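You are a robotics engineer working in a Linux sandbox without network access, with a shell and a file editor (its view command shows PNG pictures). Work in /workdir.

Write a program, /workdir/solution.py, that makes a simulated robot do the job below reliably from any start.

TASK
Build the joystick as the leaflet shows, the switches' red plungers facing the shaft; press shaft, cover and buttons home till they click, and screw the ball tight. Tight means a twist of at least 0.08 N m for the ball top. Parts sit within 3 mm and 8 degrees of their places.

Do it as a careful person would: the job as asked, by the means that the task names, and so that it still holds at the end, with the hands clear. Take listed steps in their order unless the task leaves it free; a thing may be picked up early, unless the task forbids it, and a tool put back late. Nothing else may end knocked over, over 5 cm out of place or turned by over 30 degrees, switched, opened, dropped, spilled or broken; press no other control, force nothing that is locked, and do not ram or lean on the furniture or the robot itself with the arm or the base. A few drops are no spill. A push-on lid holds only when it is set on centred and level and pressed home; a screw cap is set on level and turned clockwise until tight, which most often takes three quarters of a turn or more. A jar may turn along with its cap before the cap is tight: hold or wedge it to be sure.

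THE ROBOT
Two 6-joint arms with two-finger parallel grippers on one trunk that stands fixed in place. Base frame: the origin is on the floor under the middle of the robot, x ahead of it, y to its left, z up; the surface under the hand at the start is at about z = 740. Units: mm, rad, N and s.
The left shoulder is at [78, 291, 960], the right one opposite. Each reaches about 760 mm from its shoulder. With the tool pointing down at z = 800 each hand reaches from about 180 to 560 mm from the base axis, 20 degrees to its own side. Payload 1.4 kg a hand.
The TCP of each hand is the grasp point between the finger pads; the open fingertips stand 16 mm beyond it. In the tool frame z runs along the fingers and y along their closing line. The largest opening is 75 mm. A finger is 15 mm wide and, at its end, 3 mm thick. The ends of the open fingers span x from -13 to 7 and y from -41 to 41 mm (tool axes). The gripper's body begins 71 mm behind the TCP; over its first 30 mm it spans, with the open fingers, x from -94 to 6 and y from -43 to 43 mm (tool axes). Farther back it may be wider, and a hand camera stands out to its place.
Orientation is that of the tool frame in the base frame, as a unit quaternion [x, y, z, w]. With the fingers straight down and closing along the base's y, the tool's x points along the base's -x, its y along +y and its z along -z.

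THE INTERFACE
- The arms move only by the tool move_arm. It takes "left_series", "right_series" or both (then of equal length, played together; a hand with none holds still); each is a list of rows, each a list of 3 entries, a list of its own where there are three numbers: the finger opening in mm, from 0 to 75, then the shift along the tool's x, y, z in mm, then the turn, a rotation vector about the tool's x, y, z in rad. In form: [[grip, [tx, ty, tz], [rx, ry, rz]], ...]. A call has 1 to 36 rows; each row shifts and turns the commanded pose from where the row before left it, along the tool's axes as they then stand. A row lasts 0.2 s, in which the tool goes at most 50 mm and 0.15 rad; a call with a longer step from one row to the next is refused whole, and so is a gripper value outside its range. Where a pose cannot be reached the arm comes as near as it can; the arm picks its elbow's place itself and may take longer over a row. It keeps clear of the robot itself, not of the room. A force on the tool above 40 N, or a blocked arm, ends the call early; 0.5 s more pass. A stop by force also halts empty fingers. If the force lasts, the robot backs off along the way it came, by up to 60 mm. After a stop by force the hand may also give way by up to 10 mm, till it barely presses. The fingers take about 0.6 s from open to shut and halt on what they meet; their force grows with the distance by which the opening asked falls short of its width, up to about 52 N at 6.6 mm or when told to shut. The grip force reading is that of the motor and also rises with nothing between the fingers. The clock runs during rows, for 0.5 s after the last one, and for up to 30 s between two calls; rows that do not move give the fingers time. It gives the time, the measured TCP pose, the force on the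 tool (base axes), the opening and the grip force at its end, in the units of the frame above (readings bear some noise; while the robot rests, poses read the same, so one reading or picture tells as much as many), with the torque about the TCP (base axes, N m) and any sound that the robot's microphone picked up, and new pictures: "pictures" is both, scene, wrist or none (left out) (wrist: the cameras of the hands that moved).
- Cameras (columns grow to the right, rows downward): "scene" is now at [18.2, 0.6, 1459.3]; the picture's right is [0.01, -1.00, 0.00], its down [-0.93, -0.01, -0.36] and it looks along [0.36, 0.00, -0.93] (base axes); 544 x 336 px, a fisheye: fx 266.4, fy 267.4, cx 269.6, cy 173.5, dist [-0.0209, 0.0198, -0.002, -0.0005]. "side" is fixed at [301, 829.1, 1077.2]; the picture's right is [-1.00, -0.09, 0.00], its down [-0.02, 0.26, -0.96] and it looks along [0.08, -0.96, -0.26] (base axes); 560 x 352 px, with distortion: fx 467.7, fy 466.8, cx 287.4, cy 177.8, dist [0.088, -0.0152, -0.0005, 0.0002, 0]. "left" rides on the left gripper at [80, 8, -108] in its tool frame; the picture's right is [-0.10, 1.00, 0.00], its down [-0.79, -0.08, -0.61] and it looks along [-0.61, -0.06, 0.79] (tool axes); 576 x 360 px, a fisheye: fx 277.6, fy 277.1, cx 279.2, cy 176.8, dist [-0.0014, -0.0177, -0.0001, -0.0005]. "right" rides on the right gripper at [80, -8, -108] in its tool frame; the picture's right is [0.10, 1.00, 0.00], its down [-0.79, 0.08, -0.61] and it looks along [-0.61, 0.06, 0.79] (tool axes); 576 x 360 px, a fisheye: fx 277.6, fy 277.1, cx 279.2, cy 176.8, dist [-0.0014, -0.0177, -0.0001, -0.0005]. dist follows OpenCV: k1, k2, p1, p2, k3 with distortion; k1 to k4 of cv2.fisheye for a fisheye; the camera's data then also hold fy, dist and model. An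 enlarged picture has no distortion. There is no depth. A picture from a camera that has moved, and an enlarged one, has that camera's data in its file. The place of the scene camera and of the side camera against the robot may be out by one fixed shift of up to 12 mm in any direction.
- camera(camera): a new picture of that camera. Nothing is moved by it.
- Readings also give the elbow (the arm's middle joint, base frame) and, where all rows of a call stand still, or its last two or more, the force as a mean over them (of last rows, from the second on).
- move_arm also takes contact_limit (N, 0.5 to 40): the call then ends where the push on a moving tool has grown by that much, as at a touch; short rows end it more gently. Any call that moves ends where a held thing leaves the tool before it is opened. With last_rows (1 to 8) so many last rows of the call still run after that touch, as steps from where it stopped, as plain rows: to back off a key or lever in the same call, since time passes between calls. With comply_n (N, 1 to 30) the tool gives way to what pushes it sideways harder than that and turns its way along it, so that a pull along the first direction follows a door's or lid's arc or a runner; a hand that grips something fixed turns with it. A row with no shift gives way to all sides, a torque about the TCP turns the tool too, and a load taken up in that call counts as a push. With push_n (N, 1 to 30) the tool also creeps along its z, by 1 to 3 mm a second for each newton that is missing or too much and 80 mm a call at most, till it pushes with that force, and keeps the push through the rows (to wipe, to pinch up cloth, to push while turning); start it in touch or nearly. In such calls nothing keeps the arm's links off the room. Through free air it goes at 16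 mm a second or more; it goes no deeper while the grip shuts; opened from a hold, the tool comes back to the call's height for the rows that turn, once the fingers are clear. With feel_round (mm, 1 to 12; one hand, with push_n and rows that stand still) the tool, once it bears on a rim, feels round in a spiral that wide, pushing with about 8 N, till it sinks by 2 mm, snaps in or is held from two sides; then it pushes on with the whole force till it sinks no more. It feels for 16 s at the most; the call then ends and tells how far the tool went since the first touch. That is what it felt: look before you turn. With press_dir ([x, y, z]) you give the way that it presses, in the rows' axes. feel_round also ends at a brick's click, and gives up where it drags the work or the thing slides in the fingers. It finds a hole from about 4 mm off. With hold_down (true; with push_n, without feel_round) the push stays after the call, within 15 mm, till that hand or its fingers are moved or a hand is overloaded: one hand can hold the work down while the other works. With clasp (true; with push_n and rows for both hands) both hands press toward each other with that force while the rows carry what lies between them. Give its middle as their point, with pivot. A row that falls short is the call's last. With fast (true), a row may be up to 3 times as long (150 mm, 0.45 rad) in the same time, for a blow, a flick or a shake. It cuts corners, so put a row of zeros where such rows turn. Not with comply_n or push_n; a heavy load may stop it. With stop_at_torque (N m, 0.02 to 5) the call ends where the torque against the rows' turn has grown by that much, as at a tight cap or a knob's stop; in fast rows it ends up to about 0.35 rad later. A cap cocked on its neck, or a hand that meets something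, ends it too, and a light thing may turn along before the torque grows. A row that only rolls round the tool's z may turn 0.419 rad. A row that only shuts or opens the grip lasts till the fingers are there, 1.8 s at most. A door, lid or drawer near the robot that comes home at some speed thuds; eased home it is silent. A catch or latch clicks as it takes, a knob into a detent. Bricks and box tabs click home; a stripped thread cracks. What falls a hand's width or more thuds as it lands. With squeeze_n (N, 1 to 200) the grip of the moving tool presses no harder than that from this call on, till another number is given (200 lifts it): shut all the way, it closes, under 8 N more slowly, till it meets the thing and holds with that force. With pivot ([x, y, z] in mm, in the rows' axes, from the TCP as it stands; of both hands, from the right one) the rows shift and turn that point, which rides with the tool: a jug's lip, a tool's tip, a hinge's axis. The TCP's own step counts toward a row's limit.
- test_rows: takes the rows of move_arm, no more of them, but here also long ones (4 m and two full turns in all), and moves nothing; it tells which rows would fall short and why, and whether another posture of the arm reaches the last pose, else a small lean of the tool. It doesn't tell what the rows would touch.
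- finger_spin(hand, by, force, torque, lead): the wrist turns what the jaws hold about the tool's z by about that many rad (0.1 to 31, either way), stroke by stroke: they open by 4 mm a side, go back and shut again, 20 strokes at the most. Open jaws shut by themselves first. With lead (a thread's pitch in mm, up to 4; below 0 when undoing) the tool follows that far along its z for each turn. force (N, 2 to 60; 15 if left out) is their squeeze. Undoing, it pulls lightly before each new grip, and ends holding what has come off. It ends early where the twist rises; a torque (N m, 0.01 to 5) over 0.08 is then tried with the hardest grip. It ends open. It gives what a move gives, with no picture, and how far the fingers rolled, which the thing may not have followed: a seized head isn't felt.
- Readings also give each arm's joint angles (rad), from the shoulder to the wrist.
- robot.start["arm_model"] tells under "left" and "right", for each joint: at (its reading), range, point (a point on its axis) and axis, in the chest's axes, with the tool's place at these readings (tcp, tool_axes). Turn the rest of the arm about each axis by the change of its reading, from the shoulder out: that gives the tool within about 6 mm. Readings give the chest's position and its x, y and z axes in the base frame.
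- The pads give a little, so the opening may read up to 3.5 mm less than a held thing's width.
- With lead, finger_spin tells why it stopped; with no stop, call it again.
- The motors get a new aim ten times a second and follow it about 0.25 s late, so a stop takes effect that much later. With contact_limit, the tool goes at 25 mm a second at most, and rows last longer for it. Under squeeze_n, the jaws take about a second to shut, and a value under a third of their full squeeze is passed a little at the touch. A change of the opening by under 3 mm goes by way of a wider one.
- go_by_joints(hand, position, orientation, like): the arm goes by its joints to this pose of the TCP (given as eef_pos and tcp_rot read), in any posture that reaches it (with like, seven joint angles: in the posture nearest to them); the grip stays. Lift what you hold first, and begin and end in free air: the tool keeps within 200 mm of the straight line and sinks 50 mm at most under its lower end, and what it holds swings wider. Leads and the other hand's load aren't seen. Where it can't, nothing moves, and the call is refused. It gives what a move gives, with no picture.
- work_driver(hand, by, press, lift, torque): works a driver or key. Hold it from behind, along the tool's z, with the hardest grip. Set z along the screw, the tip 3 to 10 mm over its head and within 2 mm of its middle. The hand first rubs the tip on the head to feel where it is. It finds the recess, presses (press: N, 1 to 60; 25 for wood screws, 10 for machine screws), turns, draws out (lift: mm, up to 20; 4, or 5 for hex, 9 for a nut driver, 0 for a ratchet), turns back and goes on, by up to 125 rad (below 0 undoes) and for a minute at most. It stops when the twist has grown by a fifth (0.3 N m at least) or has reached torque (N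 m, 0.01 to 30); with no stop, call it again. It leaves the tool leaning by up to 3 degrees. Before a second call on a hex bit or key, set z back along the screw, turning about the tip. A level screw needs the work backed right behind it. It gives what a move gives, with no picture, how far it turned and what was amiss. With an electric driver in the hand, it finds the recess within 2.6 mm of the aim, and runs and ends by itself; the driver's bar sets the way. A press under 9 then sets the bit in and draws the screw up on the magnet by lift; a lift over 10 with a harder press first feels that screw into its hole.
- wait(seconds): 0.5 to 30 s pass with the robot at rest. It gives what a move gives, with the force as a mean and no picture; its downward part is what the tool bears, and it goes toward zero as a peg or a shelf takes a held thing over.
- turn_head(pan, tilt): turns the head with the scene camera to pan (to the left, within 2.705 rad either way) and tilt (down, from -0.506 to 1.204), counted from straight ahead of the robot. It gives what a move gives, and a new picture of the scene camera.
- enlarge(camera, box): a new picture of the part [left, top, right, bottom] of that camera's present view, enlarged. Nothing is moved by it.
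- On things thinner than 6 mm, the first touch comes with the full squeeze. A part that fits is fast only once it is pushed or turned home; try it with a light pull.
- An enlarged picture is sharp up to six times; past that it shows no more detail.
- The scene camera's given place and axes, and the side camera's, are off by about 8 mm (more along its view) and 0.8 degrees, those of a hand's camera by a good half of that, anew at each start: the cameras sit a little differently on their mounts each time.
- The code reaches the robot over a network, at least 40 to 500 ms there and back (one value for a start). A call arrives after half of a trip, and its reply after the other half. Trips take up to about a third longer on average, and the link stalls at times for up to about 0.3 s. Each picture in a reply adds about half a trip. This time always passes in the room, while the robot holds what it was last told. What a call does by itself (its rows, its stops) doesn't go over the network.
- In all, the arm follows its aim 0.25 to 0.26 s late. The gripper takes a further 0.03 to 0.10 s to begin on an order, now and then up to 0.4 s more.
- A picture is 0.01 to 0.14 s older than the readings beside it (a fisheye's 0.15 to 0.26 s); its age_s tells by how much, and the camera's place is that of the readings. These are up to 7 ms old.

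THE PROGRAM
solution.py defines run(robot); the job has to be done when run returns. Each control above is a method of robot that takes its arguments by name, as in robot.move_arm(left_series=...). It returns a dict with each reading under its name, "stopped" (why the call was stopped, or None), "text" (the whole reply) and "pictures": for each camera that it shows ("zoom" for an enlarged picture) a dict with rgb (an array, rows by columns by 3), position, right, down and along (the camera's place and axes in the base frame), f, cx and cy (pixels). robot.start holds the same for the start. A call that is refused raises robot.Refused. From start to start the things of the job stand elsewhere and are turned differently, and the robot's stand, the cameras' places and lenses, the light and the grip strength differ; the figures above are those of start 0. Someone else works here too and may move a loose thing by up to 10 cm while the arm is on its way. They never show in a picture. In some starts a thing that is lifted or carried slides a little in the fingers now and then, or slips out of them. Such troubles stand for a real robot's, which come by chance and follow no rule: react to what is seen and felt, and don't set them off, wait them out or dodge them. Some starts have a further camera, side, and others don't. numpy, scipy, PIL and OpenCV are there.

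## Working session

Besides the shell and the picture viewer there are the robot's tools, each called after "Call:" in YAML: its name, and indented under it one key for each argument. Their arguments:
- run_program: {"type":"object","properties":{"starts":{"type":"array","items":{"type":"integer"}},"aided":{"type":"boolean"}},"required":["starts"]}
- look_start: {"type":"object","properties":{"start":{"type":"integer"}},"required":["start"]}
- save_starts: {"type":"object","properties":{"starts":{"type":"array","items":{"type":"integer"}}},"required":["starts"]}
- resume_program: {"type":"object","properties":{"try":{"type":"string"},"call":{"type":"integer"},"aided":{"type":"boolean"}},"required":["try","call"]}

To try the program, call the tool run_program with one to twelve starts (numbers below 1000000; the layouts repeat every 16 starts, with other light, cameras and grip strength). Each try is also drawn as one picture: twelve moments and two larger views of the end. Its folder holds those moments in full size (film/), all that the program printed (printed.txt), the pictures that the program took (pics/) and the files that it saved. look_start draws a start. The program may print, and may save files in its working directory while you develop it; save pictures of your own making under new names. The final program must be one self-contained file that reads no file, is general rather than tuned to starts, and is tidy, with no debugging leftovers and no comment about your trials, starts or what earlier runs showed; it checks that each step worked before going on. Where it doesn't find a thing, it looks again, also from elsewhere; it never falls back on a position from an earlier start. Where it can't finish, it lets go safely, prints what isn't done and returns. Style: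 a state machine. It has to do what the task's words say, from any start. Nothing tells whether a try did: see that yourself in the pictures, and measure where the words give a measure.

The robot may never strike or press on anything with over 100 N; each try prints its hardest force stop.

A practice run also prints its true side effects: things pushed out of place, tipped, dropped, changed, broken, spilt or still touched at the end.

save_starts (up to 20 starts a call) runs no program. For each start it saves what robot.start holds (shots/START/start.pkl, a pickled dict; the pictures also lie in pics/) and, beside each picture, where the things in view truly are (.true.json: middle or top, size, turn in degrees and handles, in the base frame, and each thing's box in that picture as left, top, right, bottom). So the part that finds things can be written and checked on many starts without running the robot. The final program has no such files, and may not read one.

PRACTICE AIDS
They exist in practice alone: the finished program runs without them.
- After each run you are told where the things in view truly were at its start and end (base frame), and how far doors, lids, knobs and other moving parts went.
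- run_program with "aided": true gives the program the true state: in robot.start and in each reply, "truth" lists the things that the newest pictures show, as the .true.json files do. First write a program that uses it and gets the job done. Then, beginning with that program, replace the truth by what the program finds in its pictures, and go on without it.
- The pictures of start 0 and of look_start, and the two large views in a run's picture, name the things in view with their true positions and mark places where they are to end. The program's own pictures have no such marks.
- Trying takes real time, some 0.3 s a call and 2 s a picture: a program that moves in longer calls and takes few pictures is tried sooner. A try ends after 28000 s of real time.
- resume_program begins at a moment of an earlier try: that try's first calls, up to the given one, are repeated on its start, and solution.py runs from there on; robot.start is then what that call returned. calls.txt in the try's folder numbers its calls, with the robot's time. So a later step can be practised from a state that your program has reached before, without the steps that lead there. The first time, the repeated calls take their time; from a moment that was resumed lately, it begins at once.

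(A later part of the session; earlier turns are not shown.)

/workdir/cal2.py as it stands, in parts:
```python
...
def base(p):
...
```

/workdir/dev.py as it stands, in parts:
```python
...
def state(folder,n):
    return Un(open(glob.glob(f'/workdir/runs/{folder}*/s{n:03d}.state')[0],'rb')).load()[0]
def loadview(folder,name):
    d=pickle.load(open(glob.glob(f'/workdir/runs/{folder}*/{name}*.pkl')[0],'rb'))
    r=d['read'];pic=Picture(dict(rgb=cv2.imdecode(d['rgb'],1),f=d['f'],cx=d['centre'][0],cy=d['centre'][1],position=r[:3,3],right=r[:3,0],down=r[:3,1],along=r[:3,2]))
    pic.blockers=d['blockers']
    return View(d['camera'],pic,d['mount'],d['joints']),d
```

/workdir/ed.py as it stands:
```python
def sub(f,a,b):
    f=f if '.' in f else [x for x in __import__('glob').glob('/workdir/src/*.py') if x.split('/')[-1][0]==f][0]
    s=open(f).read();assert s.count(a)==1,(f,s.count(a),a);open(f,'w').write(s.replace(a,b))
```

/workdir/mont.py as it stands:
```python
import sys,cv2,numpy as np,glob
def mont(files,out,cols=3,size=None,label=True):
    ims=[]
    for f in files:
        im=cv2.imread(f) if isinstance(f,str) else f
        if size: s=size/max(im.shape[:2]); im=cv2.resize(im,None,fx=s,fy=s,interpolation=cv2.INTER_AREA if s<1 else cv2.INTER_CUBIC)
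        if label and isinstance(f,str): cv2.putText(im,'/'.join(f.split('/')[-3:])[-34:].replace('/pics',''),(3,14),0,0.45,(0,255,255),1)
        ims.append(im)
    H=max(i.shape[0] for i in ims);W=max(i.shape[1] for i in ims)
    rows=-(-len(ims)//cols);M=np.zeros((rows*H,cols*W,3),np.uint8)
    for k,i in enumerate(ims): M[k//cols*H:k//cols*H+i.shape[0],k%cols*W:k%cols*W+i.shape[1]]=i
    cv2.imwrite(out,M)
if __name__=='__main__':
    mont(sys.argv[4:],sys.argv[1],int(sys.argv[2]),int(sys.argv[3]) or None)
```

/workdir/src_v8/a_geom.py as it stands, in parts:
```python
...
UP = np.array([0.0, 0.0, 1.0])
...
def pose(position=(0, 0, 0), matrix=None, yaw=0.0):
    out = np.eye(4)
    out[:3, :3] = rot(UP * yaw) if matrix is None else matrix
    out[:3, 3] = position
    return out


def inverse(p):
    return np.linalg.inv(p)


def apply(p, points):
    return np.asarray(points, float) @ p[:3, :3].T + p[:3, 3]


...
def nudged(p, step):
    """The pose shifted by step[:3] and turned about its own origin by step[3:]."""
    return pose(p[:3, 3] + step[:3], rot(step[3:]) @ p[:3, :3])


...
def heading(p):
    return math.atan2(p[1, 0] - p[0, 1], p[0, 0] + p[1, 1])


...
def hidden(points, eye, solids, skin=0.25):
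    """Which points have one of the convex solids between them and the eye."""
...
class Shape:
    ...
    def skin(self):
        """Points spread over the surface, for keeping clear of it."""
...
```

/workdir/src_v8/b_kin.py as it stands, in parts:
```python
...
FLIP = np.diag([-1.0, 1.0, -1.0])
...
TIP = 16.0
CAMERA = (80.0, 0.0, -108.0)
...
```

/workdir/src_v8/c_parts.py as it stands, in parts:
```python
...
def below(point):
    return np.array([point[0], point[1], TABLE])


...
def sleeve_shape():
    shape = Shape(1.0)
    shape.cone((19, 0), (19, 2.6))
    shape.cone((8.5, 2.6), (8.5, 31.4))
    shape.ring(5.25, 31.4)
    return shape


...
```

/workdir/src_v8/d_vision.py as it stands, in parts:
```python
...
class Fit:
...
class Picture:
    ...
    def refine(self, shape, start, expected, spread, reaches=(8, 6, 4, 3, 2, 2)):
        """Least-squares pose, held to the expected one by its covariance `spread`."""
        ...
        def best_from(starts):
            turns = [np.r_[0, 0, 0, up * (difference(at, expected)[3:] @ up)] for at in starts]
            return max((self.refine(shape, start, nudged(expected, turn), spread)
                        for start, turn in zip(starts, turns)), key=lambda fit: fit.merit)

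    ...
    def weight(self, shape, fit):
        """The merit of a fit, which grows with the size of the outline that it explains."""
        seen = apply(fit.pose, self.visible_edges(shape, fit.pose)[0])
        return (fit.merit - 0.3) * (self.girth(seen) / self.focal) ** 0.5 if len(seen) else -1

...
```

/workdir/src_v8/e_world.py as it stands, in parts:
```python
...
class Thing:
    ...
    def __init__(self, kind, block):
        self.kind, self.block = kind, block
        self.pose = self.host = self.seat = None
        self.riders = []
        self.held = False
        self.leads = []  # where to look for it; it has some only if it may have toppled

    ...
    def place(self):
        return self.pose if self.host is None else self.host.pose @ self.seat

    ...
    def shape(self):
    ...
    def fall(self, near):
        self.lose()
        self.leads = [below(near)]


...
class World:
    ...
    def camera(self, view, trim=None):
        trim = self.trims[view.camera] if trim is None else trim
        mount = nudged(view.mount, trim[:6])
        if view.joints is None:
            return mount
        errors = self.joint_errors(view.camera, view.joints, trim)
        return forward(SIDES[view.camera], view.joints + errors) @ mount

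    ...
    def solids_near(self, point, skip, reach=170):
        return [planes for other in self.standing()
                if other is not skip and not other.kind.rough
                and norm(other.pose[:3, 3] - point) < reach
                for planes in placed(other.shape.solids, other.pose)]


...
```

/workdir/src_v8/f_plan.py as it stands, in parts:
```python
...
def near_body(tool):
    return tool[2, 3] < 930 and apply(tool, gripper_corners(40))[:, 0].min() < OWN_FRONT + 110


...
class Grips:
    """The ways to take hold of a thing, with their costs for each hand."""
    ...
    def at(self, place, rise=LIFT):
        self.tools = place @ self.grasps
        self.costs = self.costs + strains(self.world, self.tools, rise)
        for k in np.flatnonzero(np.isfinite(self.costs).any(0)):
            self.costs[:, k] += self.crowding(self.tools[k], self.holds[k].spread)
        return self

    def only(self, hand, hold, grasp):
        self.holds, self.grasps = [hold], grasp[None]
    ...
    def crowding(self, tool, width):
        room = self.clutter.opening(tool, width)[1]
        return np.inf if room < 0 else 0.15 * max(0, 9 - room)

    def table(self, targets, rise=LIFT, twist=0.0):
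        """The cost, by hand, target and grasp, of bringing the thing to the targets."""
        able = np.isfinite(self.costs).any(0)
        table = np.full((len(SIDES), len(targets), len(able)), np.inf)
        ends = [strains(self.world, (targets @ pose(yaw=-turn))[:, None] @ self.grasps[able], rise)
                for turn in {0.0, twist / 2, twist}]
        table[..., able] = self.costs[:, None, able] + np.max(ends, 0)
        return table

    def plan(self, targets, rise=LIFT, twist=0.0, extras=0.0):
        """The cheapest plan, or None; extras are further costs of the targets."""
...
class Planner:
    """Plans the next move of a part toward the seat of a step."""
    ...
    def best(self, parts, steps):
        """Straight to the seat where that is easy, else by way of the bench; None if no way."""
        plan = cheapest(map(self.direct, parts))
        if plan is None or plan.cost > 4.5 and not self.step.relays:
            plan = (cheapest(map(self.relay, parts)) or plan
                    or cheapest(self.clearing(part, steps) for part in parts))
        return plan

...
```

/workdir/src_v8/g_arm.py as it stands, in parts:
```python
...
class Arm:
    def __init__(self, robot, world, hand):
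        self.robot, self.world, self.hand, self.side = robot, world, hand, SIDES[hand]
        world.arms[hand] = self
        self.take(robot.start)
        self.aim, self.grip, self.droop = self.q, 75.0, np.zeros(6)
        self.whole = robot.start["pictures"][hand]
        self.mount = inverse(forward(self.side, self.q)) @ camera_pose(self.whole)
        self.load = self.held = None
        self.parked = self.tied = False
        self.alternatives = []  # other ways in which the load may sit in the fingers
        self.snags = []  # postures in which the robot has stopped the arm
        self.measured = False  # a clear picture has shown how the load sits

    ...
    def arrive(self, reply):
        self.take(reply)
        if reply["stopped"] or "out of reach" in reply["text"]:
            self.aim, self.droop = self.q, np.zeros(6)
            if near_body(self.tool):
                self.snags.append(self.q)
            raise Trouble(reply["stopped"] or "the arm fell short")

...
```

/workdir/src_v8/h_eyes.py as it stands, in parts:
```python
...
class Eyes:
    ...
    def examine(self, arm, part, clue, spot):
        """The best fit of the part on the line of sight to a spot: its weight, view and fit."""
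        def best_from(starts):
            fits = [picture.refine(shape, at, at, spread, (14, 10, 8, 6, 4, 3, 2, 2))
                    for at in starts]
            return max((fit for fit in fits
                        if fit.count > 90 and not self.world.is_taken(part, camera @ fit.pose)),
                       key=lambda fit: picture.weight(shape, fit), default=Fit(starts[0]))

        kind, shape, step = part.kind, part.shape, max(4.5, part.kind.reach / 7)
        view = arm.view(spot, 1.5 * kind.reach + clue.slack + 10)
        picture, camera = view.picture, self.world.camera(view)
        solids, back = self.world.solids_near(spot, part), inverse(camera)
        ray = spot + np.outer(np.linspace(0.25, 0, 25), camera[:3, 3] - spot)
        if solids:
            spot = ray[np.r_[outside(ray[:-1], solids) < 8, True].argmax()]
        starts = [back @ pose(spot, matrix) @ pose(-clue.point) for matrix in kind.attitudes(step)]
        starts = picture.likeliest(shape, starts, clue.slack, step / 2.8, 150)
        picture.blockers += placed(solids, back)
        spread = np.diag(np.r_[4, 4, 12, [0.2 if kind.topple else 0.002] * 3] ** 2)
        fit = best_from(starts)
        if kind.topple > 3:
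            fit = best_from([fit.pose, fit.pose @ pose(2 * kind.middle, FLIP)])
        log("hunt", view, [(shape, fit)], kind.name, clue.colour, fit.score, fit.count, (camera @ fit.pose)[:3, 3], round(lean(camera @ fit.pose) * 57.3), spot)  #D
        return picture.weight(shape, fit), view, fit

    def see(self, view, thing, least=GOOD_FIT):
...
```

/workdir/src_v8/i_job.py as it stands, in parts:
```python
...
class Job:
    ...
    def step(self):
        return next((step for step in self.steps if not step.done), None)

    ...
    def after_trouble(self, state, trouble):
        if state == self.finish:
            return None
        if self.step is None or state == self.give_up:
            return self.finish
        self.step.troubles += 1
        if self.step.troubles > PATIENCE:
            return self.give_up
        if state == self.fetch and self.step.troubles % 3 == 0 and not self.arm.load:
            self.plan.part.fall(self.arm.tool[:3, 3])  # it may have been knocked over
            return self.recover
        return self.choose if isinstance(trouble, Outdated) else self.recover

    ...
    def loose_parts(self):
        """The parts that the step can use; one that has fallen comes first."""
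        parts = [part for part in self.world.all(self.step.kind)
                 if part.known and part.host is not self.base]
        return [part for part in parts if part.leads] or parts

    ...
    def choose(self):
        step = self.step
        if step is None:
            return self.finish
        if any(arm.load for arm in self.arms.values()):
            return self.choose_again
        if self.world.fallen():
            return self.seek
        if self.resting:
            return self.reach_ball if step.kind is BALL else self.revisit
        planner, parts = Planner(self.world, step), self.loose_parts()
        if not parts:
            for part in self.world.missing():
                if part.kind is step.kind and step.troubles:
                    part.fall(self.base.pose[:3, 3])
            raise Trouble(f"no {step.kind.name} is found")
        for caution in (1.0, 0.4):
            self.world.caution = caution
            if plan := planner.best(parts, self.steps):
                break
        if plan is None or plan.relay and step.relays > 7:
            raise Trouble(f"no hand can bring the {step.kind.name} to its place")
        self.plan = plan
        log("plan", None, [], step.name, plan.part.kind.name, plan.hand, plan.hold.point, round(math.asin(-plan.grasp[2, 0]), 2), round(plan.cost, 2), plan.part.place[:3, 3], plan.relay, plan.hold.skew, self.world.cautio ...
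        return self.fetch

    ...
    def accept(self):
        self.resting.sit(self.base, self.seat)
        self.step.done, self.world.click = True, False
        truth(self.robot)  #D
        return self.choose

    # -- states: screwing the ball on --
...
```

View /tmp/m.png

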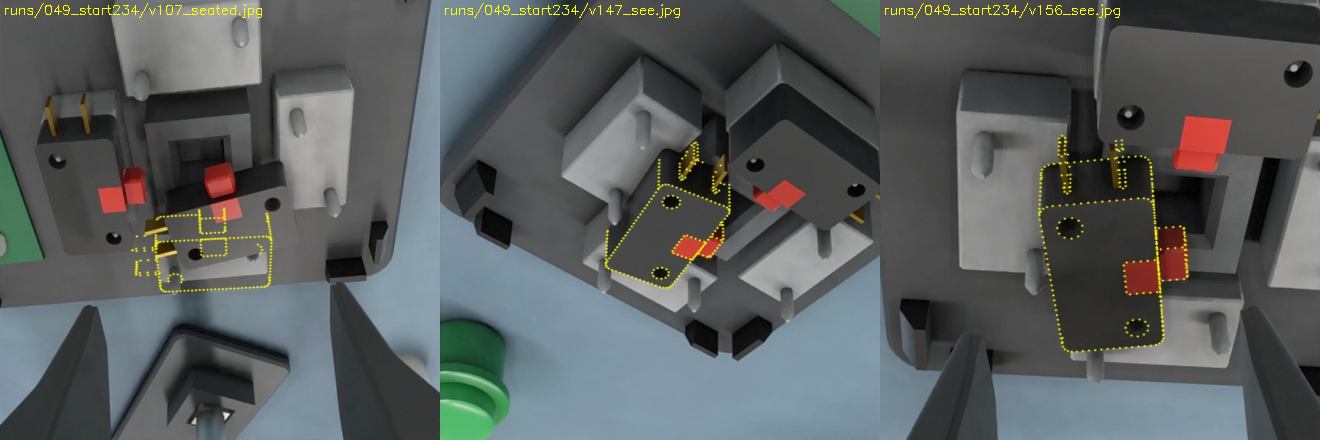

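```bash
cd /workdir && ls runs/049_start239/v2*_see.jpg | tr '\n' ' '; grep " plan \|see switch" runs/049_start239/printed.txt | tail -12 | cut -c1-130; echo; awk '/== align call 572/,0' runs/049_start235/printed.txt | grep -v "slid\|^== \|WARN\|survey\|^   T" | cut -c1-150 | sed -n 1,40p; grep "^   T" runs/049_start235/printed.txt | tail -9 | grep -o "('sleeve[^)]*)" | uniq; python3 mont.py /tmp/m.png 3 440 runs/049_start239/v189_see.jpg runs/049_start239/v193_see.jpg runs/049_start239/v210_see.jpg >/dev/null
```

```text
runs/049_start239/v210_see.jpg runs/049_start239/v227_see.jpg runs/049_start239/v246_see.jpg runs/049_start239/v253_see.jpg runs/049_start239/v260_see.jpg runs/049_start239/v262_see.jpg runs/049_start239/v277_see.jpg runs/049_start239/v279_see.jpg runs/049_start239/v294_see.jpg runs/049_start239/v296_see.jpg 223 plan switch 4 switch right [-2.9  0.   5.5] -0.84 15.24 [384.7  21.6 750.5] True 0.3 1.0
227 see switch 0.34 189 [ 0.5  2.9  1.8  0.2 -0.3 -1.6]
253 see switch 0.75 300 [ 2.  -2.8  1.1 -0.1 -0.5 -0.4]
253 plan switch 4 switch right [-2.9  0.   5.5] -0.82 15.26 [381.   23.4 750.3] True 0.3 1.0
260 see switch 0.56 186 [ 1.5  1.8  2.2  0.4 -0.5  0.1]
262 see switch 0.5 119 [ 1.   0.1  0.9  0.2 -0.2  0. ]
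273 plan switch 4 switch right [-2.9  0.   5.5] -0.82 15.29 [381.4  23.2 751.3] True 0.3 1.0
277 see switch 0.59 178 [0.7 1.7 0.7 0.1 0.1 1.8]
279 see switch 0.47 120 [ 0.9 -0.2  0.6  0.1  0.1  1.2]
290 plan switch 4 switch right [-2.9  0.   5.5] -0.82 15.22 [381.6  23.2 751.4] True 0.3 1.0
294 see switch 0.6 181 [-0.1  1.8  0.4  0.1 -0.1  0.6]
296 see switch 0.47 122 [0.9 0.2 0.6 0.1 0.1 1.2]

574 load sleeve 0.91 288 [-0.  0. -0. -0. -0.  0.]
574 see base 0.92 379 [ 0.9  1.4  0.5 -0.1  0.   0.2]
574 hover [-2.4 -0.4 39.7  0.3  0.4 -0.2] [ 0.7  0.7 -5.5  4.  -1.1  0. ]
Trouble in align: TEST DROP
592 revisit left 0.55 2.83
593 see base 0.88 327 [-0.1 -1.1  0.1 -0.1  0.  -0. ]
593 seated sleeve 0.26 119 [ 2.4 -1.8 -4.9  1.3  2.   0. ]
Trouble in check: the sleeve is not seen in its place
606 revisit left 0.55 2.83
607 see base 0.87 327 [ 0.5 -0.2  0.1 -0.1  0.   0.1]
607 seated sleeve 0.26 128 [ 2.3 -1.9 -4.8  1.1  1.4 -0. ]
Trouble in check: the sleeve is not seen in its place
623 see base 0.82 689 [ 1.1  1.4 -0.2 -0.2 -0.   0. ]
624 hunt sleeve dark 0.55 131 [530.1  15.8 790.9] 90 [540.2  21.3 794.6]
625 hunt sleeve dark 0.89 240 [516.3 -83.2 758. ] 111 [527.1 -89.1 745. ]
632 see sleeve 0.84 224 [-0.2 -1.6 -0.8 -0.2 -0.1  0.6]
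632 fallen sleeve [516.2 -84.  757.6] 111 [ 108.7  -11.5  -43.6 -108.6   20.4    0.5]
632 plan sleeve sleeve right [ 0.   0.  19.5] 1.0 9.19 [516.2 -84.  757.6] True 0.0 1.0
636 see sleeve 0.87 232 [-0.7 -2.1 -0.9 -0.  -0.   0. ]
638 see sleeve 0.85 217 [-1.2  0.3  0.5 -0.1 -0.1  0.5]
639 down [ 0.1  0.1  2.5  0.2 -0.1  0.1] [-0.   3.3 -5.5  1.3 -0.2  1. ]
640 down [-0.3  0.3  0.6  0.2 -0.  -0.2] [ 0.   4.5 -5.5  2.1 -0.8  2.2]
641 grip 15.6 17
652 tip 75 [ 2.2  2.6  5.3  0.4 -0.5  0. ]
671 hunt sleeve dark 0.38 93 [192.9 150.2 744.2] 100 [217.1 156.7 745. ]
672 hunt sleeve dark 0.55 256 [332.7 158.9 755.9] 115 [342.5 165.3 745. ]
673 hunt sleeve dark 0.0 0 [183.3 199.7 731.8] 62 [207.3 196.3 745. ]
679 see sleeve 0.5 273 [-1.  -1.5 -0.6  0.1 -0.   1.2]
683 hunt sleeve dark 0.35 359 [225.5 172.  742.5] 58 [221.  169.4 745. ]
684 hunt sleeve dark 0.56 351 [331.3 171.3 749. ] 87 [341.1 164.3 745. ]
685 hunt sleeve dark 0.24 319 [200.2 205.3 757.5] 123 [214.5 209.7 745. ]
689 see sleeve 0.18 344 [-2.9  2.4  0.6  0.1  0.1 -0. ]
693 hunt sleeve dark 0.68 245 [331.8 159.8 760.3] 115 [339.2 166.9 745. ]
694 hunt sleeve dark 0.31 91 [210.4 141.6 756.4] 111 [219.1 120.5 745. ]
700 see sleeve 0.37 256 [ 0.5 -1.2  0.5  0.1 -0.2 -1.2]
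704 hunt sleeve dark 0.58 257 [334.4 157.7 757.8] 114 [347.3 161.6 745. ]
705 hunt sleeve dark 0.87 110 [195.  154.3 739.2] 82 [215.6 161.  745. ]
711 see sleeve 0.0 0 [10.1 -5.   5.9  0.   0.   0. ]
715 hunt sleeve dark 0.87 215 [332.8 158.1 758.3] 111 [345.8 164.6 745. ]
Trouble in seek: the sleeve is not found
('sleeve', 601, -101, 753, -114, 110)
('sleeve', 529, -91, 753, -103, 110)
('sleeve', 345, 165, 753, -46, 110)
```

View /tmp/m.png

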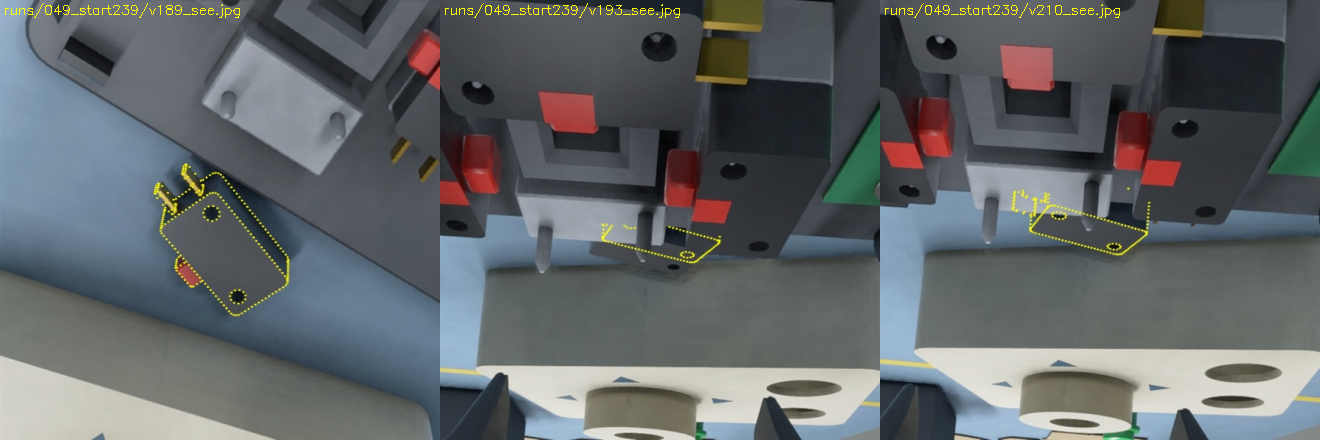

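```bash
cd /workdir && awk '/Trouble in seek/,0' runs/049_start235/printed.txt | grep -v "slid\|^== \|WARN\|^   T" | cut -c1-130 | sed -n 1,22p; echo; awk '/== align call 493/,/== recover call 64/' runs/049_start248/printed.txt | grep -v "slid\|^== \|WARN\|survey\|^   T\|see base" | cut -c1-120 | sed -n 1,22p; grep "^   T" runs/049_start248/printed.txt | tail -9 | grep -o "('ll top[^)]*)" | uniq; python3 mont.py /tmp/m.png 3 400 runs/049_start235/v672_hunt.jpg runs/049_start235/v679_see.jpg runs/049_start235/v700_see.jpg >/dev/null; sed -n '/^class Kind/,$p' src/c_parts.py
```

```text
Trouble in seek: the sleeve is not found
725 survey ['sleeve']
731 survey ['sleeve']
Trouble in choose: no hand can bring the sleeve to its place
741 survey ['sleeve']
747 survey ['sleeve']
Trouble in choose: no hand can bring the sleeve to its place
757 survey ['sleeve']
763 survey ['sleeve']
772 survey ['sleeve']
772 plan sleeve sleeve right (0, 0, 22) 0.7 4.9 [512.4 -35.4 740. ] False 0.0 1.0
776 see sleeve 0.05 324 [ 1.1  0.7  0.3  0.  -0.1 -0. ]
Trouble in fetch: the sleeve is not where it was
789 survey ['sleeve']
795 survey ['sleeve']
Trouble in choose: no hand can bring the sleeve to its place
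805 survey ['sleeve']
811 survey ['sleeve']
Trouble in choose: no hand can bring the sleeve to its place
Not done: sleeve, ball
                                                                                                                                  

495 load ball 0.92 98 [ 0.   0.2 -0.   0.  -0.  -0. ]
495 hover [ 1.  -1.7 12.8 -0.1 -0.1 -0.2] [ 0.4  1.1 -1.8 -0.3 -1.1  0.2]
Trouble in align: TEST DROP
518 hunt ball blue 0.87 107 [572.   -4.1 742.5] 0 [564.2  -2.8 756. ]
522 see ball 0.89 107 [ 1.3 -0.4  1.7  0.  -0.   0. ]
522 fallen ball [572.6  -4.4 743.4] 0 [ 41.  130.8 -91.2   0.2  -0.1   7.2]
522 plan ball ball right (0.0, 0.0, 16.0) 0.55 3.21 [572.6  -4.4 743.4] False 0.0 1.0
529 see ball 0.79 107 [ 2.6  0.5 -1.6 -0.   0.  -0. ]
531 see ball 0.92 84 [ 1.3  1.  -0.1 -0.   0.  -0. ]
532 down [ 0.2 -0.4  0.5  0.1 -0.1  0.1] [ 0.1  3.  -2.1 -0.5  0.4 -0. ]
533 grip 33.3 34
538 load ball 0.74 100 [-0.4 -0.1  0.1 -0.   0.1  0. ]
540 load ball 0.72 100 [-0.2 -0.   0.1 -0.   0.   0. ]
540 hover [-0.1  0.5 12.3 -0.2  0.1  0.1] [-0.1  1.7 -0.5 -1.8  0.8 -0.3]
542 peck [ 3.5  2.   9.1  0.5 -0.7 -0. ] [-2.6 -1.6  2.3]
545 load ball 0.7 98 [ 0.1 -0.1  0.  -0.   0.   0. ]
545 hover [-1.7 -0.7  9.8 -0.4  0.3 -0.1] [-0.1 -0.2 -3.4  0.7  1.8  0.1]
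547 load ball 0.78 96 [-1.5  0.3  3.2  0.   0.  -0.3]
547 hover [-0.7  1.9  8.7 -0.4  0.2  0.4] [-0.1 -1.4 -3.6 -0.4  1.5 -0.2]
549 load ball 0.78 96 [-0.   0.1 -0.  -0.  -0.  -0. ]
549 hover [-1.   0.2 11.  -0.1  0.2  0. ] [-0.4 -2.3 -4.2 -0.   1.5 -0. ]
551 peck [ 0.5  0.5  7.2  0.1 -0.1  0.1] [-1.6 -1.6  2.3]
('ll top', 581, -26, 756, -13, 158)
('ll top', 442, -1, 860, 26, 157)
('ll top', 421, -92, 756, 139, 130)
('ll top', 445, 2, 863, -92, 129)
('ll top', 625, -59, 756, -135, 129)
('ll top', 626, -58, 756, -134, 130)
class Kind:
    name: str
    shape: Shape
    colour: str  # of the patch that gives it away in a view from above
    patch: tuple  # that patch's radius and height, and how far off the middle it may lie
    period: float = 2 * math.pi  # it looks the same when turned by this; 0 for a round thing
    holds: tuple = ()
    margin: float = 2.0
    rough: bool = False  # it is only an obstacle, and its shape is a rough one
    twist: float = 0.0  # how far the hand has to turn it before letting go
    weight: float = 0.1  # N
    skews: tuple = ()  # of holds that are good enough to move it about the bench
    mark: tuple = ()  # the middle of the patch, if only a small piece of the part has the colour
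    topple: float = math.pi  # after a fall, it is looked for at leans up to this

    @property
    def height(self):
        return self.shape.skin[:, 2].max()

    @property
    def radius(self):
        return np.linalg.norm(self.shape.skin[:, :2], axis=1).max()

    @property
    def middle(self):
        return UP * self.height / 2

    @property
    def clues(self):
        """The patches that give it away however it lies."""
        if self.mark:
            return [Clue(self.colour, self.patch[0], np.array(self.mark), 5),
                    Clue("dark", self.reach / 2, self.middle, 7)]
        return [Clue(self.colour, self.patch[0], self.middle, self.patch[2])]

    @property
    def reach(self):
        return np.ptp(self.shape.skin, axis=0).max() / 2

    def attitudes(self, step):
        """Rotations that cover all the ways in which it can lie, to within so many mm."""
        z = np.arange(1, math.cos(self.topple) - 1e-6, -(step / self.reach) ** 2 / (2 * math.pi))
        a, out = np.arange(len(z)) * math.pi * (3 - math.sqrt(5)), np.sqrt(np.abs(1 - z * z))
        return [swing(UP, axis) @ rot(UP * turn)
                for axis in np.c_[out * np.cos(a), out * np.sin(a), z]
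                for turn in np.arange(0, self.period + 1e-6, min(0.4, step / self.radius))]


ALONG_X, ALONG_Y = (0, math.pi), (math.pi / 2, -math.pi / 2)
LEAFLET = Kind("leaflet", leaflet_shape(), "light", (100, 80, 25), margin=14, rough=True)
FEEDER = Kind("label feeder", feeder_shape(), "dark", (55, 50, 50), math.pi, margin=25, rough=True)
HOLDER = Kind("holder", holder_shape(), "dark", (22, 4, 35))
BASE = Kind("base", base_shape(), "dark", (50, 10, 35), margin=0)
COVER = Kind("cover", cover_shape(), "light", (66, 30, 25), holds=(Hold((*AXIS, 43), 43.8),),
             weight=0.6, topple=0.9)
SWITCH = Kind("switch", switch_shape(), "red", (4, 9, 12), holds=(
    Hold((0, 2.1, 8), 20.2, ALONG_X), Hold((-2.9, 0, 8), 33.8, ALONG_Y, 0.5)),
    skews=(0.15, -0.15, 0.3, -0.3, 0.45, -0.45, 0.6, -0.6), mark=(0, 7.5, 7.5))
SHAFT = Kind("shaft", shaft_shape(), "dark", (5, 5, 65), math.pi / 2, (Hold((0, 0, 66), 9.8),),
             weight=0.5)
RING = Kind("ring", ring_shape(), "light", (11, 12, 8), 0, (Hold((0, 0, 8.5), 23),), topple=1.6)
BUTTON = Kind("button", button_shape(), "green", (14, 20, 8), 0, (Hold((0, 0, 21.2), 29),))
SLEEVE = Kind("sleeve", sleeve_shape(), "dark", (18, 5, 10), 0, (Hold((0, 0, 22), 17),))
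BALL = Kind("ball", ball_shape(), "blue", (16, 16, 8), 0,
            (Hold(BALL_CENTRE, 34, pad=(-2.5, 0, 6.5)),), twist=1.0, weight=0.25, topple=0.0)
KIT = [LEAFLET, COVER, BASE, FEEDER, HOLDER, BALL, *[BUTTON] * 2, *[SWITCH] * 4, RING, SLEEVE,
       SHAFT]
```

View /tmp/m.png

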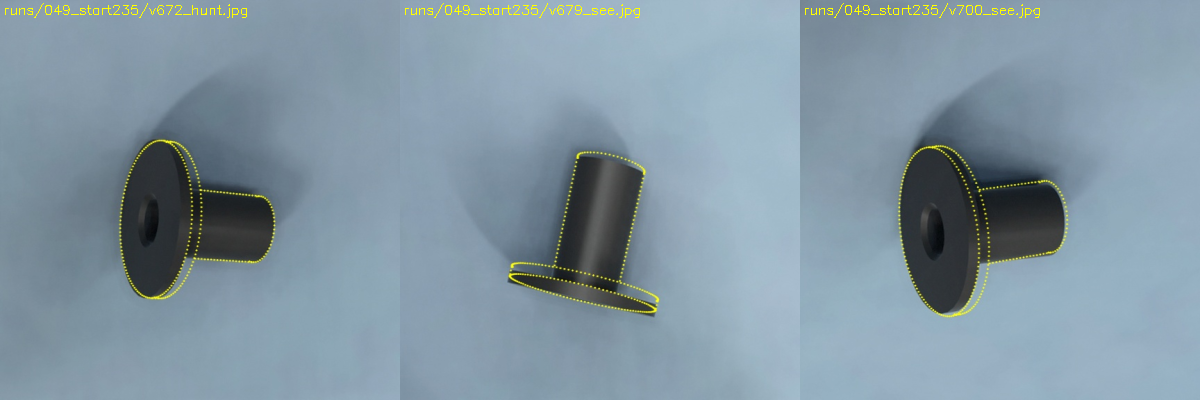

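```bash
cd /workdir && sed -n '/^def sleeve_shape/,/^$/p;/^def ball_shape/,/^$/p;/^def ring_shape/,/^$/p' src/c_parts.py; sed -n '/^class Shape/,/^def [a-z_]*(/p' src/a_geom.py | head -120; grep -n -A14 "^def hidden" src/*.py | cut -d- -f3-; cat runs/04[6-9]_start*/printed.txt | awk '$2=="grip"{d=$3-$4; k=$4" "sprintf("%.0f",d); c[k]++} END{for(k in c) print k, c[k]}' | sort -n | tr '\n' ';'
```

```text
def ring_shape():
    shape = Shape(1.0)
    shape.cone((11.5, 0), (11.5, 12))
    shape.ring(6.5, 12)
    shape.ring(6.5, 0)
    return shape

def sleeve_shape():
    shape = Shape(1.0)
    shape.cone((19, 0), (19, 2.6))
    shape.cone((8.5, 2.6), (8.5, 31.4))
    shape.ring(5.25, 31.4)
    return shape

def ball_shape():
    shape = Shape(1.0)
    shape.balls.append((np.array(BALL_CENTRE), 17.08))
    shape.solids.append(hull(np.concatenate(
        [at_height(circle(16.6 * math.cos(a), count=12), 16 + 16.6 * math.sin(a))
         for a in np.linspace(-1.2, 1.3, 6)])))
    return shape

class Shape:
    def __init__(self, spacing):
        self.spacing = spacing
        self.points = np.zeros((0, 3))
        self.tangents = np.zeros((0, 3))
        self.cones = []
        self.balls = []
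        self.solids = []

    def line(self, a, b):
        a, b = np.array(a, float), np.array(b, float)
        count = max(1, round(norm(b - a) / self.spacing))
        along = (np.arange(count)[:, None] + 0.5) / count
        self.points = np.r_[self.points, a + along * (b - a)]
        self.tangents = np.r_[self.tangents, np.tile((b - a) / norm(b - a), (count, 1))]

    def lines(self, corners):
        for a, b in zip(corners, corners[1:]):
            self.line(a, b)

    def loop(self, outline, z):
        self.lines(at_height(np.r_[outline, outline[:1]], z))

    def ring(self, radius, z, centre=(0, 0)):
        unit = circle(1, count=max(10, round(2 * math.pi * radius / self.spacing)))
        self.points = np.r_[self.points, at_height(unit * radius + centre, z)]
        self.tangents = np.r_[self.tangents, at_height(unit[:, ::-1] * [-1, 1], 0)]

    def solid(self, outline, bottom, top):
        self.solids.append(hull(np.r_[at_height(outline, bottom), at_height(outline, top)]))

    def block(self, width, depth, bottom, top, centre=(0, 0), corner=0.0, foot=True):
        outline = rectangle(width, depth, centre, corner)
        self.solid(outline, bottom, top)
        self.loop(outline, top)
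        if foot:
            self.loop(outline, bottom)
        for x, y in rectangle(width - 2 * corner, depth - 2 * corner, centre):
            self.cones.append((x, y, corner, bottom, corner, top))

    def cone(self, low, high, centre=(0, 0), rims=(True, True)):
        """A piece of a turned part from (radius, z) low to (radius, z) high."""
        self.cones.append((*centre, *low, *high))
        self.solids.append(hull(np.concatenate(
            [at_height(circle(r, centre, 20), z) for r, z in (low, high)])))
        for (r, z), drawn in zip((low, high), rims):
            if drawn:
                self.ring(r, z, centre)

    def add(self, other, place, edges=True):
        self.solids += placed(other.solids, place)
        if edges:
            self.points = np.r_[self.points, apply(place, other.points)]
            self.tangents = np.r_[self.tangents, other.tangents @ place[:3, :3].T]
            for x, y, r0, z0, r1, z1 in other.cones:
                x, y, z = apply(place, [x, y, 0])
                self.cones.append((x, y, r0, z0 + z, r1, z1 + z))
            self.balls += [(apply(place, centre), radius) for centre, radius in other.balls]
        return self

    @cached_property
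    def skin(self):
        """Points spread over the surface, for keeping clear of it."""
        rim = np.concatenate([self.edges(eye)[0] for eye in np.r_[np.eye(3), -np.eye(3)] * 1e3])
        step = float(np.clip(np.ptp(rim, axis=0).max() / 30, 3, 14))
        grid = np.mgrid[tuple(slice(a, b + step, step) for a, b in zip(rim.min(0), rim.max(0)))]
        grid = grid.reshape(3, -1).T
        points = [rim]
        for planes in self.solids:
            depths = grid @ planes[:, :3].T + planes[:, 3]
            depth, normals = depths.max(1), planes[depths.argmax(1), :3]
            near = np.abs(depth) <= step / 2
            points.append(grid[near] - depth[near, None] * normals[near])
        points = np.concatenate(points)
        return points[np.unique((points / step).round(), axis=0, return_index=True)[1]]

    @cached_property
    def envelope(self):
        """A convex solid of few faces round the whole shape."""
        normals = np.r_[at_height(circle(1, count=12), 0), [UP, -UP]]
        return np.c_[normals, -(self.skin @ normals.T).max(0)]

    def edges(self, eye):
        """Points and directions of all edges and outlines for an eye there."""
        points, tangents = [self.points], [self.tangents]
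        for x, y, r0, z0, r1, z1 in self.cones:
            reach = math.hypot(eye[0] - x, eye[1] - y)
            ratio = (r0 + (r1 - r0) * (eye[2] - z0) / (z1 - z0)) / max(reach, 1e-6)
            if abs(ratio) >= 1:
                continue
            count = max(1, round((z1 - z0) / self.spacing))
            along = (np.arange(count)[:, None] + 0.5) / count
            for side in (1, -1) if r0 + r1 else (1,):
                a = math.atan2(eye[1] - y, eye[0] - x) + side * math.acos(ratio)
                low = np.array([x + r0 * math.cos(a), y + r0 * math.sin(a), z0])
                run = np.array([x + r1 * math.cos(a), y + r1 * math.sin(a), z1]) - low
                points.append(low + along * run)
                tangents.append(np.tile(run / norm(run), (count, 1)))
        for centre, radius in self.balls:
            away = norm(eye - centre)
            frame = swing(UP, (eye - centre) / away)
            unit = circle(1, count=round(2 * math.pi * radius / self.spacing))
            rim = radius * math.sqrt(max(1 - (radius / away) ** 2, 0))
            points.append(centre + at_height(unit * rim, radius ** 2 / away) @ frame.T)
            tangents.append(at_height(unit[:, ::-1] * [-1, 1], 0) @ frame.T)
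        return np.concatenate(points), np.concatenate(tangents)
src/a_geom.py:128:def hidden(points, eye, solids, skin=0.25):
    """Which points have one of the convex solids between them and the eye."""
    out = np.zeros(len(points), bool)
    rays = eye - points
    for planes in solids:
        depth = points @ planes[:, :3].T + planes[:, 3] + skin
        rate = rays @ planes[:, :3].T
        rate[np.abs(rate) < 1e-9] = 1e-9
        cross = -depth / rate
        enter = np.where(rate < 0, cross, 0).max(1)
        leave = np.where(rate > 0, cross, 1).min(1)
        out |= np.maximum(enter, 0) < np.minimum(leave, 1)
    return out


9.8 -1 32;17 -1 24;17 -2 10;20.2 -0 13;20.2 -1 95;20.2 2 2;23 -1 18;23 -2 15;29 -1 26;29 -2 43;33.8 -0 3;33.8 -1 55;33.8 0 2;33.8 1 2;34 -0 6;34 -1 26;34 -2 4;43.8 -0 1;43.8 -1 41;
```

```bash
cd /workdir && sed -n '/    def refine/,/^def /p' src/d_vision.py | head -110; cat > hu3.py <<'P'
from dev import *
for ring in (0,6.5):
  sh=sleeve_shape()
  if ring: sh.ring(ring,0)
  for n in ('v672_hunt','v679_see','v684_hunt','v689_see','v693_hunt','v700_see','v704_hunt','v715_hunt'):
    v,d=loadview('049_start235',n);pic=v.picture;at=d['poses'][0]
    spread=np.diag(np.r_[4,4,12,[0.2]*3]**2);out=[]
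    f=Fit(at)
    for k in range(3):
        f=pic.refine(sh,f.pose,f.pose,spread,(14,10,8,6,4,3,2,2));out.append(round(f.score,2))
    rg=np.random.default_rng(0)
    fs=[pic.refine(sh,a,a,spread,(14,10,8,6,4,3,2,2)) for a in [nudged(at,rg.normal(size=6)*[1.5,1.5,5,.08,.08,.08]) for _ in range(10)]]
    print(ring,n,out,sorted(round(f.score,2) for f in fs)[-5:])
P
python3 hu3.py 2>&1 | sed 's/np.float64//g'
```

```text
    def refine(self, shape, start, expected, spread, reaches=(8, 6, 4, 3, 2, 2)):
        """Least-squares pose, held to the expected one by its covariance `spread`."""
        fit = Fit(start)
        prior = np.linalg.inv(spread)
        for reach in reaches:
            points, normals = self.visible_edges(shape, fit.pose)
            if len(points) < 15:
                return Fit(start)
            seen = apply(fit.pose, points)
            offset, strength = self.nearest_edges(self.pixels(seen), normals, reach)
            pull = np.c_[normals, -(normals * seen[:, :2]).sum(1) / seen[:, 2]]
            pull *= self.focal / seen[:, 2:]
            slopes = np.c_[pull, np.cross(seen - fit.pose[:3, 3], pull)]
            weight = np.clip((strength / self.faint - 1) / 3, 0, 1)
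            weight *= (2 / reach) ** 2 / (1 + (offset / (0.35 * reach)) ** 2) ** 2
            information = slopes.T @ (slopes * weight[:, None])
            step = np.linalg.solve(information + prior, slopes.T @ (weight * offset)
                                   + prior @ difference(expected, fit.pose))
            good = (np.abs(offset - slopes @ step) < 1.2) & (strength > 1.3 * self.faint)
            fit = Fit(nudged(fit.pose, step), float(good.mean()), len(points), information)
        return fit

    @cached_property
    def edge_layers(self):
        """Edge strength in eight directions."""
        dx, dy = (cv2.Sobel(self.tone, cv2.CV_32F, *d) / 4 for d in ((1, 0), (0, 1)))
        xx, xy, yy = (np.einsum("ijk,ijk->ij", a, b) for a, b in ((dx, dx), (dx, dy), (dy, dy)))
        slopes = [np.sqrt(np.abs((xx + yy) / 2 + (xx - yy) / 2 * math.cos(a) + xy * math.sin(a)))
                  for a in np.arange(8) * math.pi / 4]
        return [(255 * np.sqrt(np.clip((slopes[k] - slopes[k - 4]) / (5 * self.faint) - 0.1, 0, 1)))
                .astype(np.uint8) for k in range(8)]

    def edge_map(self, blur):
        """The layers widened by `blur` pixels, with a neutral border for all beyond the frame."""
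        if blur not in self.edge_maps:
            wide = (cv2.blur(cv2.dilate(layer, np.ones((blur, blur), np.uint8)), (blur, blur))
                    for layer in self.edge_layers)
            self.edge_maps[blur] = np.array([np.pad(each, 1, constant_values=90) for each in wide])
        return self.edge_maps[blur]

    def agreement(self, shape, start, grid, maps):
        """How well the shape's edges lie on the picture's, for each shift in the grid."""
        points, normals = self.visible_edges(shape, start, framed=False)
        if len(points) < 15:
            return np.zeros(len(grid))
        every = np.linspace(0, len(points) - 1, min(len(points), 120)).astype(int)
        layer = np.round(np.arctan2(*normals[every].T[::-1]) * 8 / math.pi).astype(int) % 8
        seen = apply(start, points[every]).T.astype(np.float32)
        x, y, z = seen[:, None] + grid.T.astype(np.float32)[:, :, None]
        scale = float(self.focal) / np.maximum(z, 1)
        column, row = ((value * scale + float(centre + 1.5)).astype(np.int32).clip(0, int(size + 1))
                       for value, centre, size in zip((x, y), self.centre, self.size))
        return maps[layer, row, column].sum(1) / (len(every) + 10)

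    def starts(self, shape, middle, doubt, up, period):
        """Poses round this one, slid and turned about `up`, the most promising first."""
        distance, scale = norm(middle[:3, 3]), self.focal / middle[2, 3]
        radius = np.linalg.norm(shape.skin, axis=1).max()
        shift = 2.5 * max(doubt[:2]) + doubt[2]
        stride = max(2.5 / scale, shift / 12)
        maps = self.edge_map(2 * round(stride * scale / 2) + 1)
        grid = np.array([[x, y, 0] for x in ladder(shift, stride) for y in ladder(shift, stride)])
        grid = grid @ swing(UP, up).T
        found = []
        for turn in ladder(min(2.5 * doubt[5], period / 2), min(1.5 * stride / radius, 0.15)):
            for farther in ladder(2 * doubt[2] / distance, 1.5 * stride / radius):
                start = nudged(middle, np.r_[middle[:3, 3] * farther, up * turn])
                merit = self.agreement(shape, start, grid, maps)
                for _ in range(2):
                    best = merit.argmax()
                    found.append((merit[best], shifted(start, grid[best])))
                    merit[np.linalg.norm(grid - grid[best], axis=1) < 2.5 * stride] = 0
        return [start for _, start in sorted(found, key=lambda item: -item[0])]

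    def search(self, shape, expected, spread, up, period=2 * math.pi, tries=4):
        """The best fit within `spread` of the expected pose, which may be turned about `up`."""
        def best_from(starts):
            turns = [np.r_[0, 0, 0, up * (difference(at, expected)[3:] @ up)] for at in starts]
            return max((self.refine(shape, start, nudged(expected, turn), spread)
                        for start, turn in zip(starts, turns)), key=lambda fit: fit.merit)

        basis = np.kron(np.eye(2), swing(UP, up))
        doubt = np.sqrt(np.diag(basis.T @ spread @ basis))
        best = best_from(self.starts(shape, expected, doubt, up, period)[:tries])
        for _ in range(4):
            starts = [best.pose]
            if 0.3 < best.score < 0.7 and doubt[:3].max() > 4:
                near = np.minimum(doubt, [1.5, 1.5, 3, 0, 0, 0.02])
                starts += self.starts(shape, best.pose, near, up, period)[:2]
            again = best_from(starts)
            if again.merit < best.merit + 0.01:
                break
            best = again
        return best

    def girth(self, points):
        return cv2.arcLength(cv2.convexHull(np.float32(self.pixels(points))), True)

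    def weight(self, shape, fit):
        """The merit of a fit, which grows with the size of the outline that it explains."""
        seen = apply(fit.pose, self.visible_edges(shape, fit.pose)[0])
        return (fit.merit - 0.3) * (self.girth(seen) / self.focal) ** 0.5 if len(seen) else -1

    def likeliest(self, shape, starts, shift, stride, count):
        """Those of many poses that agree best with the picture once slid by up to `shift`."""
        maps = self.edge_map(2 * round(stride * self.focal / starts[0][2, 3] / 2) + 1)
        grid = np.array([[x, y, 0] for x in ladder(shift, stride) for y in ladder(shift, stride)])
        plain, found = maps.mean(), []
        for start in starts:
            merit = self.agreement(shape, start, grid, maps) - plain
0 v672_hunt [0.54, 0.54, 0.54] [0.44, 0.52, 0.52, 0.54, 0.8]
0 v679_see [0.49, 0.49, 0.49] [0.44, 0.45, 0.47, 0.48, 0.65]
0 v684_hunt [0.56, 0.56, 0.56] [0.26, 0.27, 0.33, 0.34, 0.35]
0 v689_see [0.19, 0.17, 0.18] [0.13, 0.15, 0.17, 0.18, 0.2]
0 v693_hunt [0.68, 0.68, 0.68] [0.55, 0.63, 0.67, 0.81, 0.85]
0 v700_see [0.53, 0.57, 0.57] [0.43, 0.47, 0.52, 0.77, 0.78]
0 v704_hunt [0.55, 0.58, 0.57] [0.41, 0.48, 0.57, 0.59, 0.87]
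0 v715_hunt [0.87, 0.88, 0.87] [0.87, 0.87, 0.88, 0.89, 0.89]
6.5 v672_hunt [0.46, 0.46, 0.46] [0.4, 0.41, 0.45, 0.46, 0.87]
6.5 v679_see [0.43, 0.44, 0.44] [0.35, 0.42, 0.42, 0.5, 0.68]
6.5 v684_hunt [0.52, 0.54, 0.53] [0.27, 0.27, 0.31, 0.41, 0.47]
6.5 v689_see [0.19, 0.17, 0.18] [0.13, 0.15, 0.17, 0.18, 0.19]
6.5 v693_hunt [0.58, 0.58, 0.58] [0.4, 0.53, 0.54, 0.58, 0.82]
6.5 v700_see [0.47, 0.48, 0.48] [0.42, 0.43, 0.43, 0.79, 0.84]
6.5 v704_hunt [0.49, 0.5, 0.51] [0.41, 0.43, 0.48, 0.49, 0.79]
6.5 v715_hunt [0.88, 0.88, 0.88] [0.86, 0.87, 0.88, 0.88, 0.89]
```

```bash
cd /workdir && cat > hu3.py <<'P'
from dev import *
sh=sleeve_shape();sh.ring(6.5,0)
for mode in (0,1,2):
  res=[];t0=time.time()
  for n in ('v672_hunt','v684_hunt','v693_hunt','v704_hunt','v679_see','v700_see'):
    v,d=loadview('049_start235',n);pic=v.picture;at=d['poses'][0]
    spread=np.diag(np.r_[4,4,12,[0.2]*3]**2);out=[]
    f=Fit(at);rg=np.random.default_rng(0)
    for k in range(3):
        if mode==0: steps=[s*d for s in (1,-1) for d in np.diag([2.5]*3+[0.1]*3)]+[np.zeros(6)]
        elif mode==1: steps=[np.zeros(6),*(rg.normal(size=(24,6))*[1.5,1.5,5,.1,.1,.1])]
        else: steps=[np.zeros(6),*(rg.normal(size=(24,6))*[2,2,5,.17,.17,.17])]
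        f=max((pic.refine(sh,a,a,spread,(14,10,8,6,4,3,2,2)) for a in [nudged(f.pose,s) for s in steps]),key=lambda f:pic.weight(sh,f));out.append(round(f.score,2))
    res.append(out)
  print(mode,res,round(time.time()-t0,1))
P
python3 hu3.py 2>&1 | sed 's/np.float64//g'
```

```text
0 [[0.87, 0.84, 0.84], [0.55, 0.56, 0.54], [0.85, 0.83, 0.83], [0.8, 0.8, 0.8], [0.63, 0.64, 0.65], [0.8, 0.8, 0.8]] 3.6
1 [[0.87, 0.84, 0.85], [0.56, 0.53, 0.55], [0.82, 0.82, 0.82], [0.79, 0.79, 0.8], [0.65, 0.67, 0.68], [0.8, 0.8, 0.8]] 6.5
2 [[0.87, 0.84, 0.84], [0.52, 0.54, 0.53], [0.58, 0.82, 0.81], [0.8, 0.8, 0.8], [0.47, 0.58, 0.59], [0.79, 0.8, 0.8]] 6.6
```

```bash
cd /workdir && python3 - <<'P'
from ed import sub
sub('c','''    shape.ring(5.25, 31.4)
''','''    shape.ring(5.25, 31.4)
    shape.ring(6.5, 0)
''')
sub('h','''            fit = best_from([fit.pose, fit.pose @ pose(2 * kind.middle, FLIP)])
''','''            fit = best_from([fit.pose, fit.pose @ pose(2 * kind.middle, FLIP)])
        jolts = np.diag([2.5] * 3 + [0.1 * bool(kind.topple)] * 3)
        fit = best_from([nudged(fit.pose, jolt) for jolt in (np.zeros(6), *jolts, *-jolts)])
''')
sub('g','''            if near_body(self.tool):
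                self.snags.append(self.q)
''','')
sub('g','postures in which the robot has stopped the arm','postures in which the present part could not be fetched')
sub('i','''        if state == self.fetch and self.step.troubles % 3 == 0''','''        if state == self.fetch and (self.step.troubles > 1 or near_body(self.arm.tool)):
            self.arm.snags.append(self.arm.q)
        if state == self.fetch and self.step.troubles % 3 == 0''')
sub('i','''        self.step.done, self.world.click = True, False
''','''        self.step.done, self.world.click = True, False
        for arm in self.arms.values():
            arm.snags.clear()
''')
sub('e','''        self.leads = []  # where''','''        self.fell_at = None
        self.leads = []  # where''')
sub('e','''        self.leads = [below(near)]
''','''        self.fell_at = below(near)
        self.leads = [self.fell_at]
''')
sub('i','''                if part.kind is step.kind and step.troubles:
                    part.fall(self.base.pose[:3, 3])
''','''                if part.kind is step.kind and step.troubles:
                    anew = part.fell_at is None or step.troubles % 4 > 1
                    part.leads = [below(self.base.pose[:3, 3]) if anew else part.fell_at]
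''')
sub('i','''        if plan is None or plan.relay and step.relays > 7:
''','''        if plan is None or plan.relay and step.relays > 7:
            for part in parts:
                if part.fell_at is not None:
                    part.fall(part.fell_at)  # something else may have been taken for it
''')
sub('f','''            self.costs[:, k] += self.crowding(self.tools[k], self.holds[k].spread)
''','''            self.costs[:, k] += self.crowding(self.tools[k], self.holds[k].spread)
            if self.thing.leads and np.isfinite(self.costs[:, k]).any():
                self.costs[:, k] += self.hindrance(place, self.tools[k], self.holds[k].spread)
''')
sub('f','''    def table(self, targets''','''    def hindrance(self, place, tool, width):
        """The cost of what would be pinched with a fallen part, or hide it from the camera."""
        x, y, z = np.abs(apply(inverse(tool), self.clutter.points) - UP * (TIP - 10)).T
        pinched = (x < 8) & (z < 10) & (np.abs(y - width / 2 - 3.5) < 4.5)
        unseen = hidden(apply(place, self.thing.kind.shape.skin[::8]), apply(tool, CAMERA),
                        self.world.solids_near(place[:3, 3], self.thing))
        return 6 * pinched.any() + 8 * unseen.mean()

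    def table(self, targets''')
P
cat > pl7.py <<'P'
from dev import *
Arm.confinement=lambda s,t:0.0
for f,n in (('049_start234',147),('049_start239',189),('049_start235',632)):
    job=state(f,n);w=job.world;t0=time.time()
    for a in job.arms.values(): a.snags=[]
    parts=job.loose_parts();p=Planner(w,job.step).best(parts,job.steps)
    t=p.part.place@p.grasp
    print(f,p.part.kind.name,p.hand,p.hold.point,p.hold.skew,round(p.cost,2),p.relay,'tilt',round(math.asin(-t[2,0]),2),'yaw',round(heading(t@pose(matrix=FLIP))*57.3),'hind',Grips(w,p.part).hindrance(p.part.place,t,p.hold.spread),round(time.time()-t0,1))
P
python3 pl7.py
```

```text
049_start234 switch left (0, 2.1, 8) 0.0 6.68 True tilt 0.38 yaw 10 hind 0.27586206896551724 1.7
049_start239 switch right [-2.9  0.   5.5] 0.45 17.5 True tilt 0.41 yaw 97 hind 0.5517241379310345 1.9
049_start235 sleeve right [ 0.   0.  19.5] 0.0 9.19 True tilt 0.21 yaw -11 hind 0.0 0.1
```

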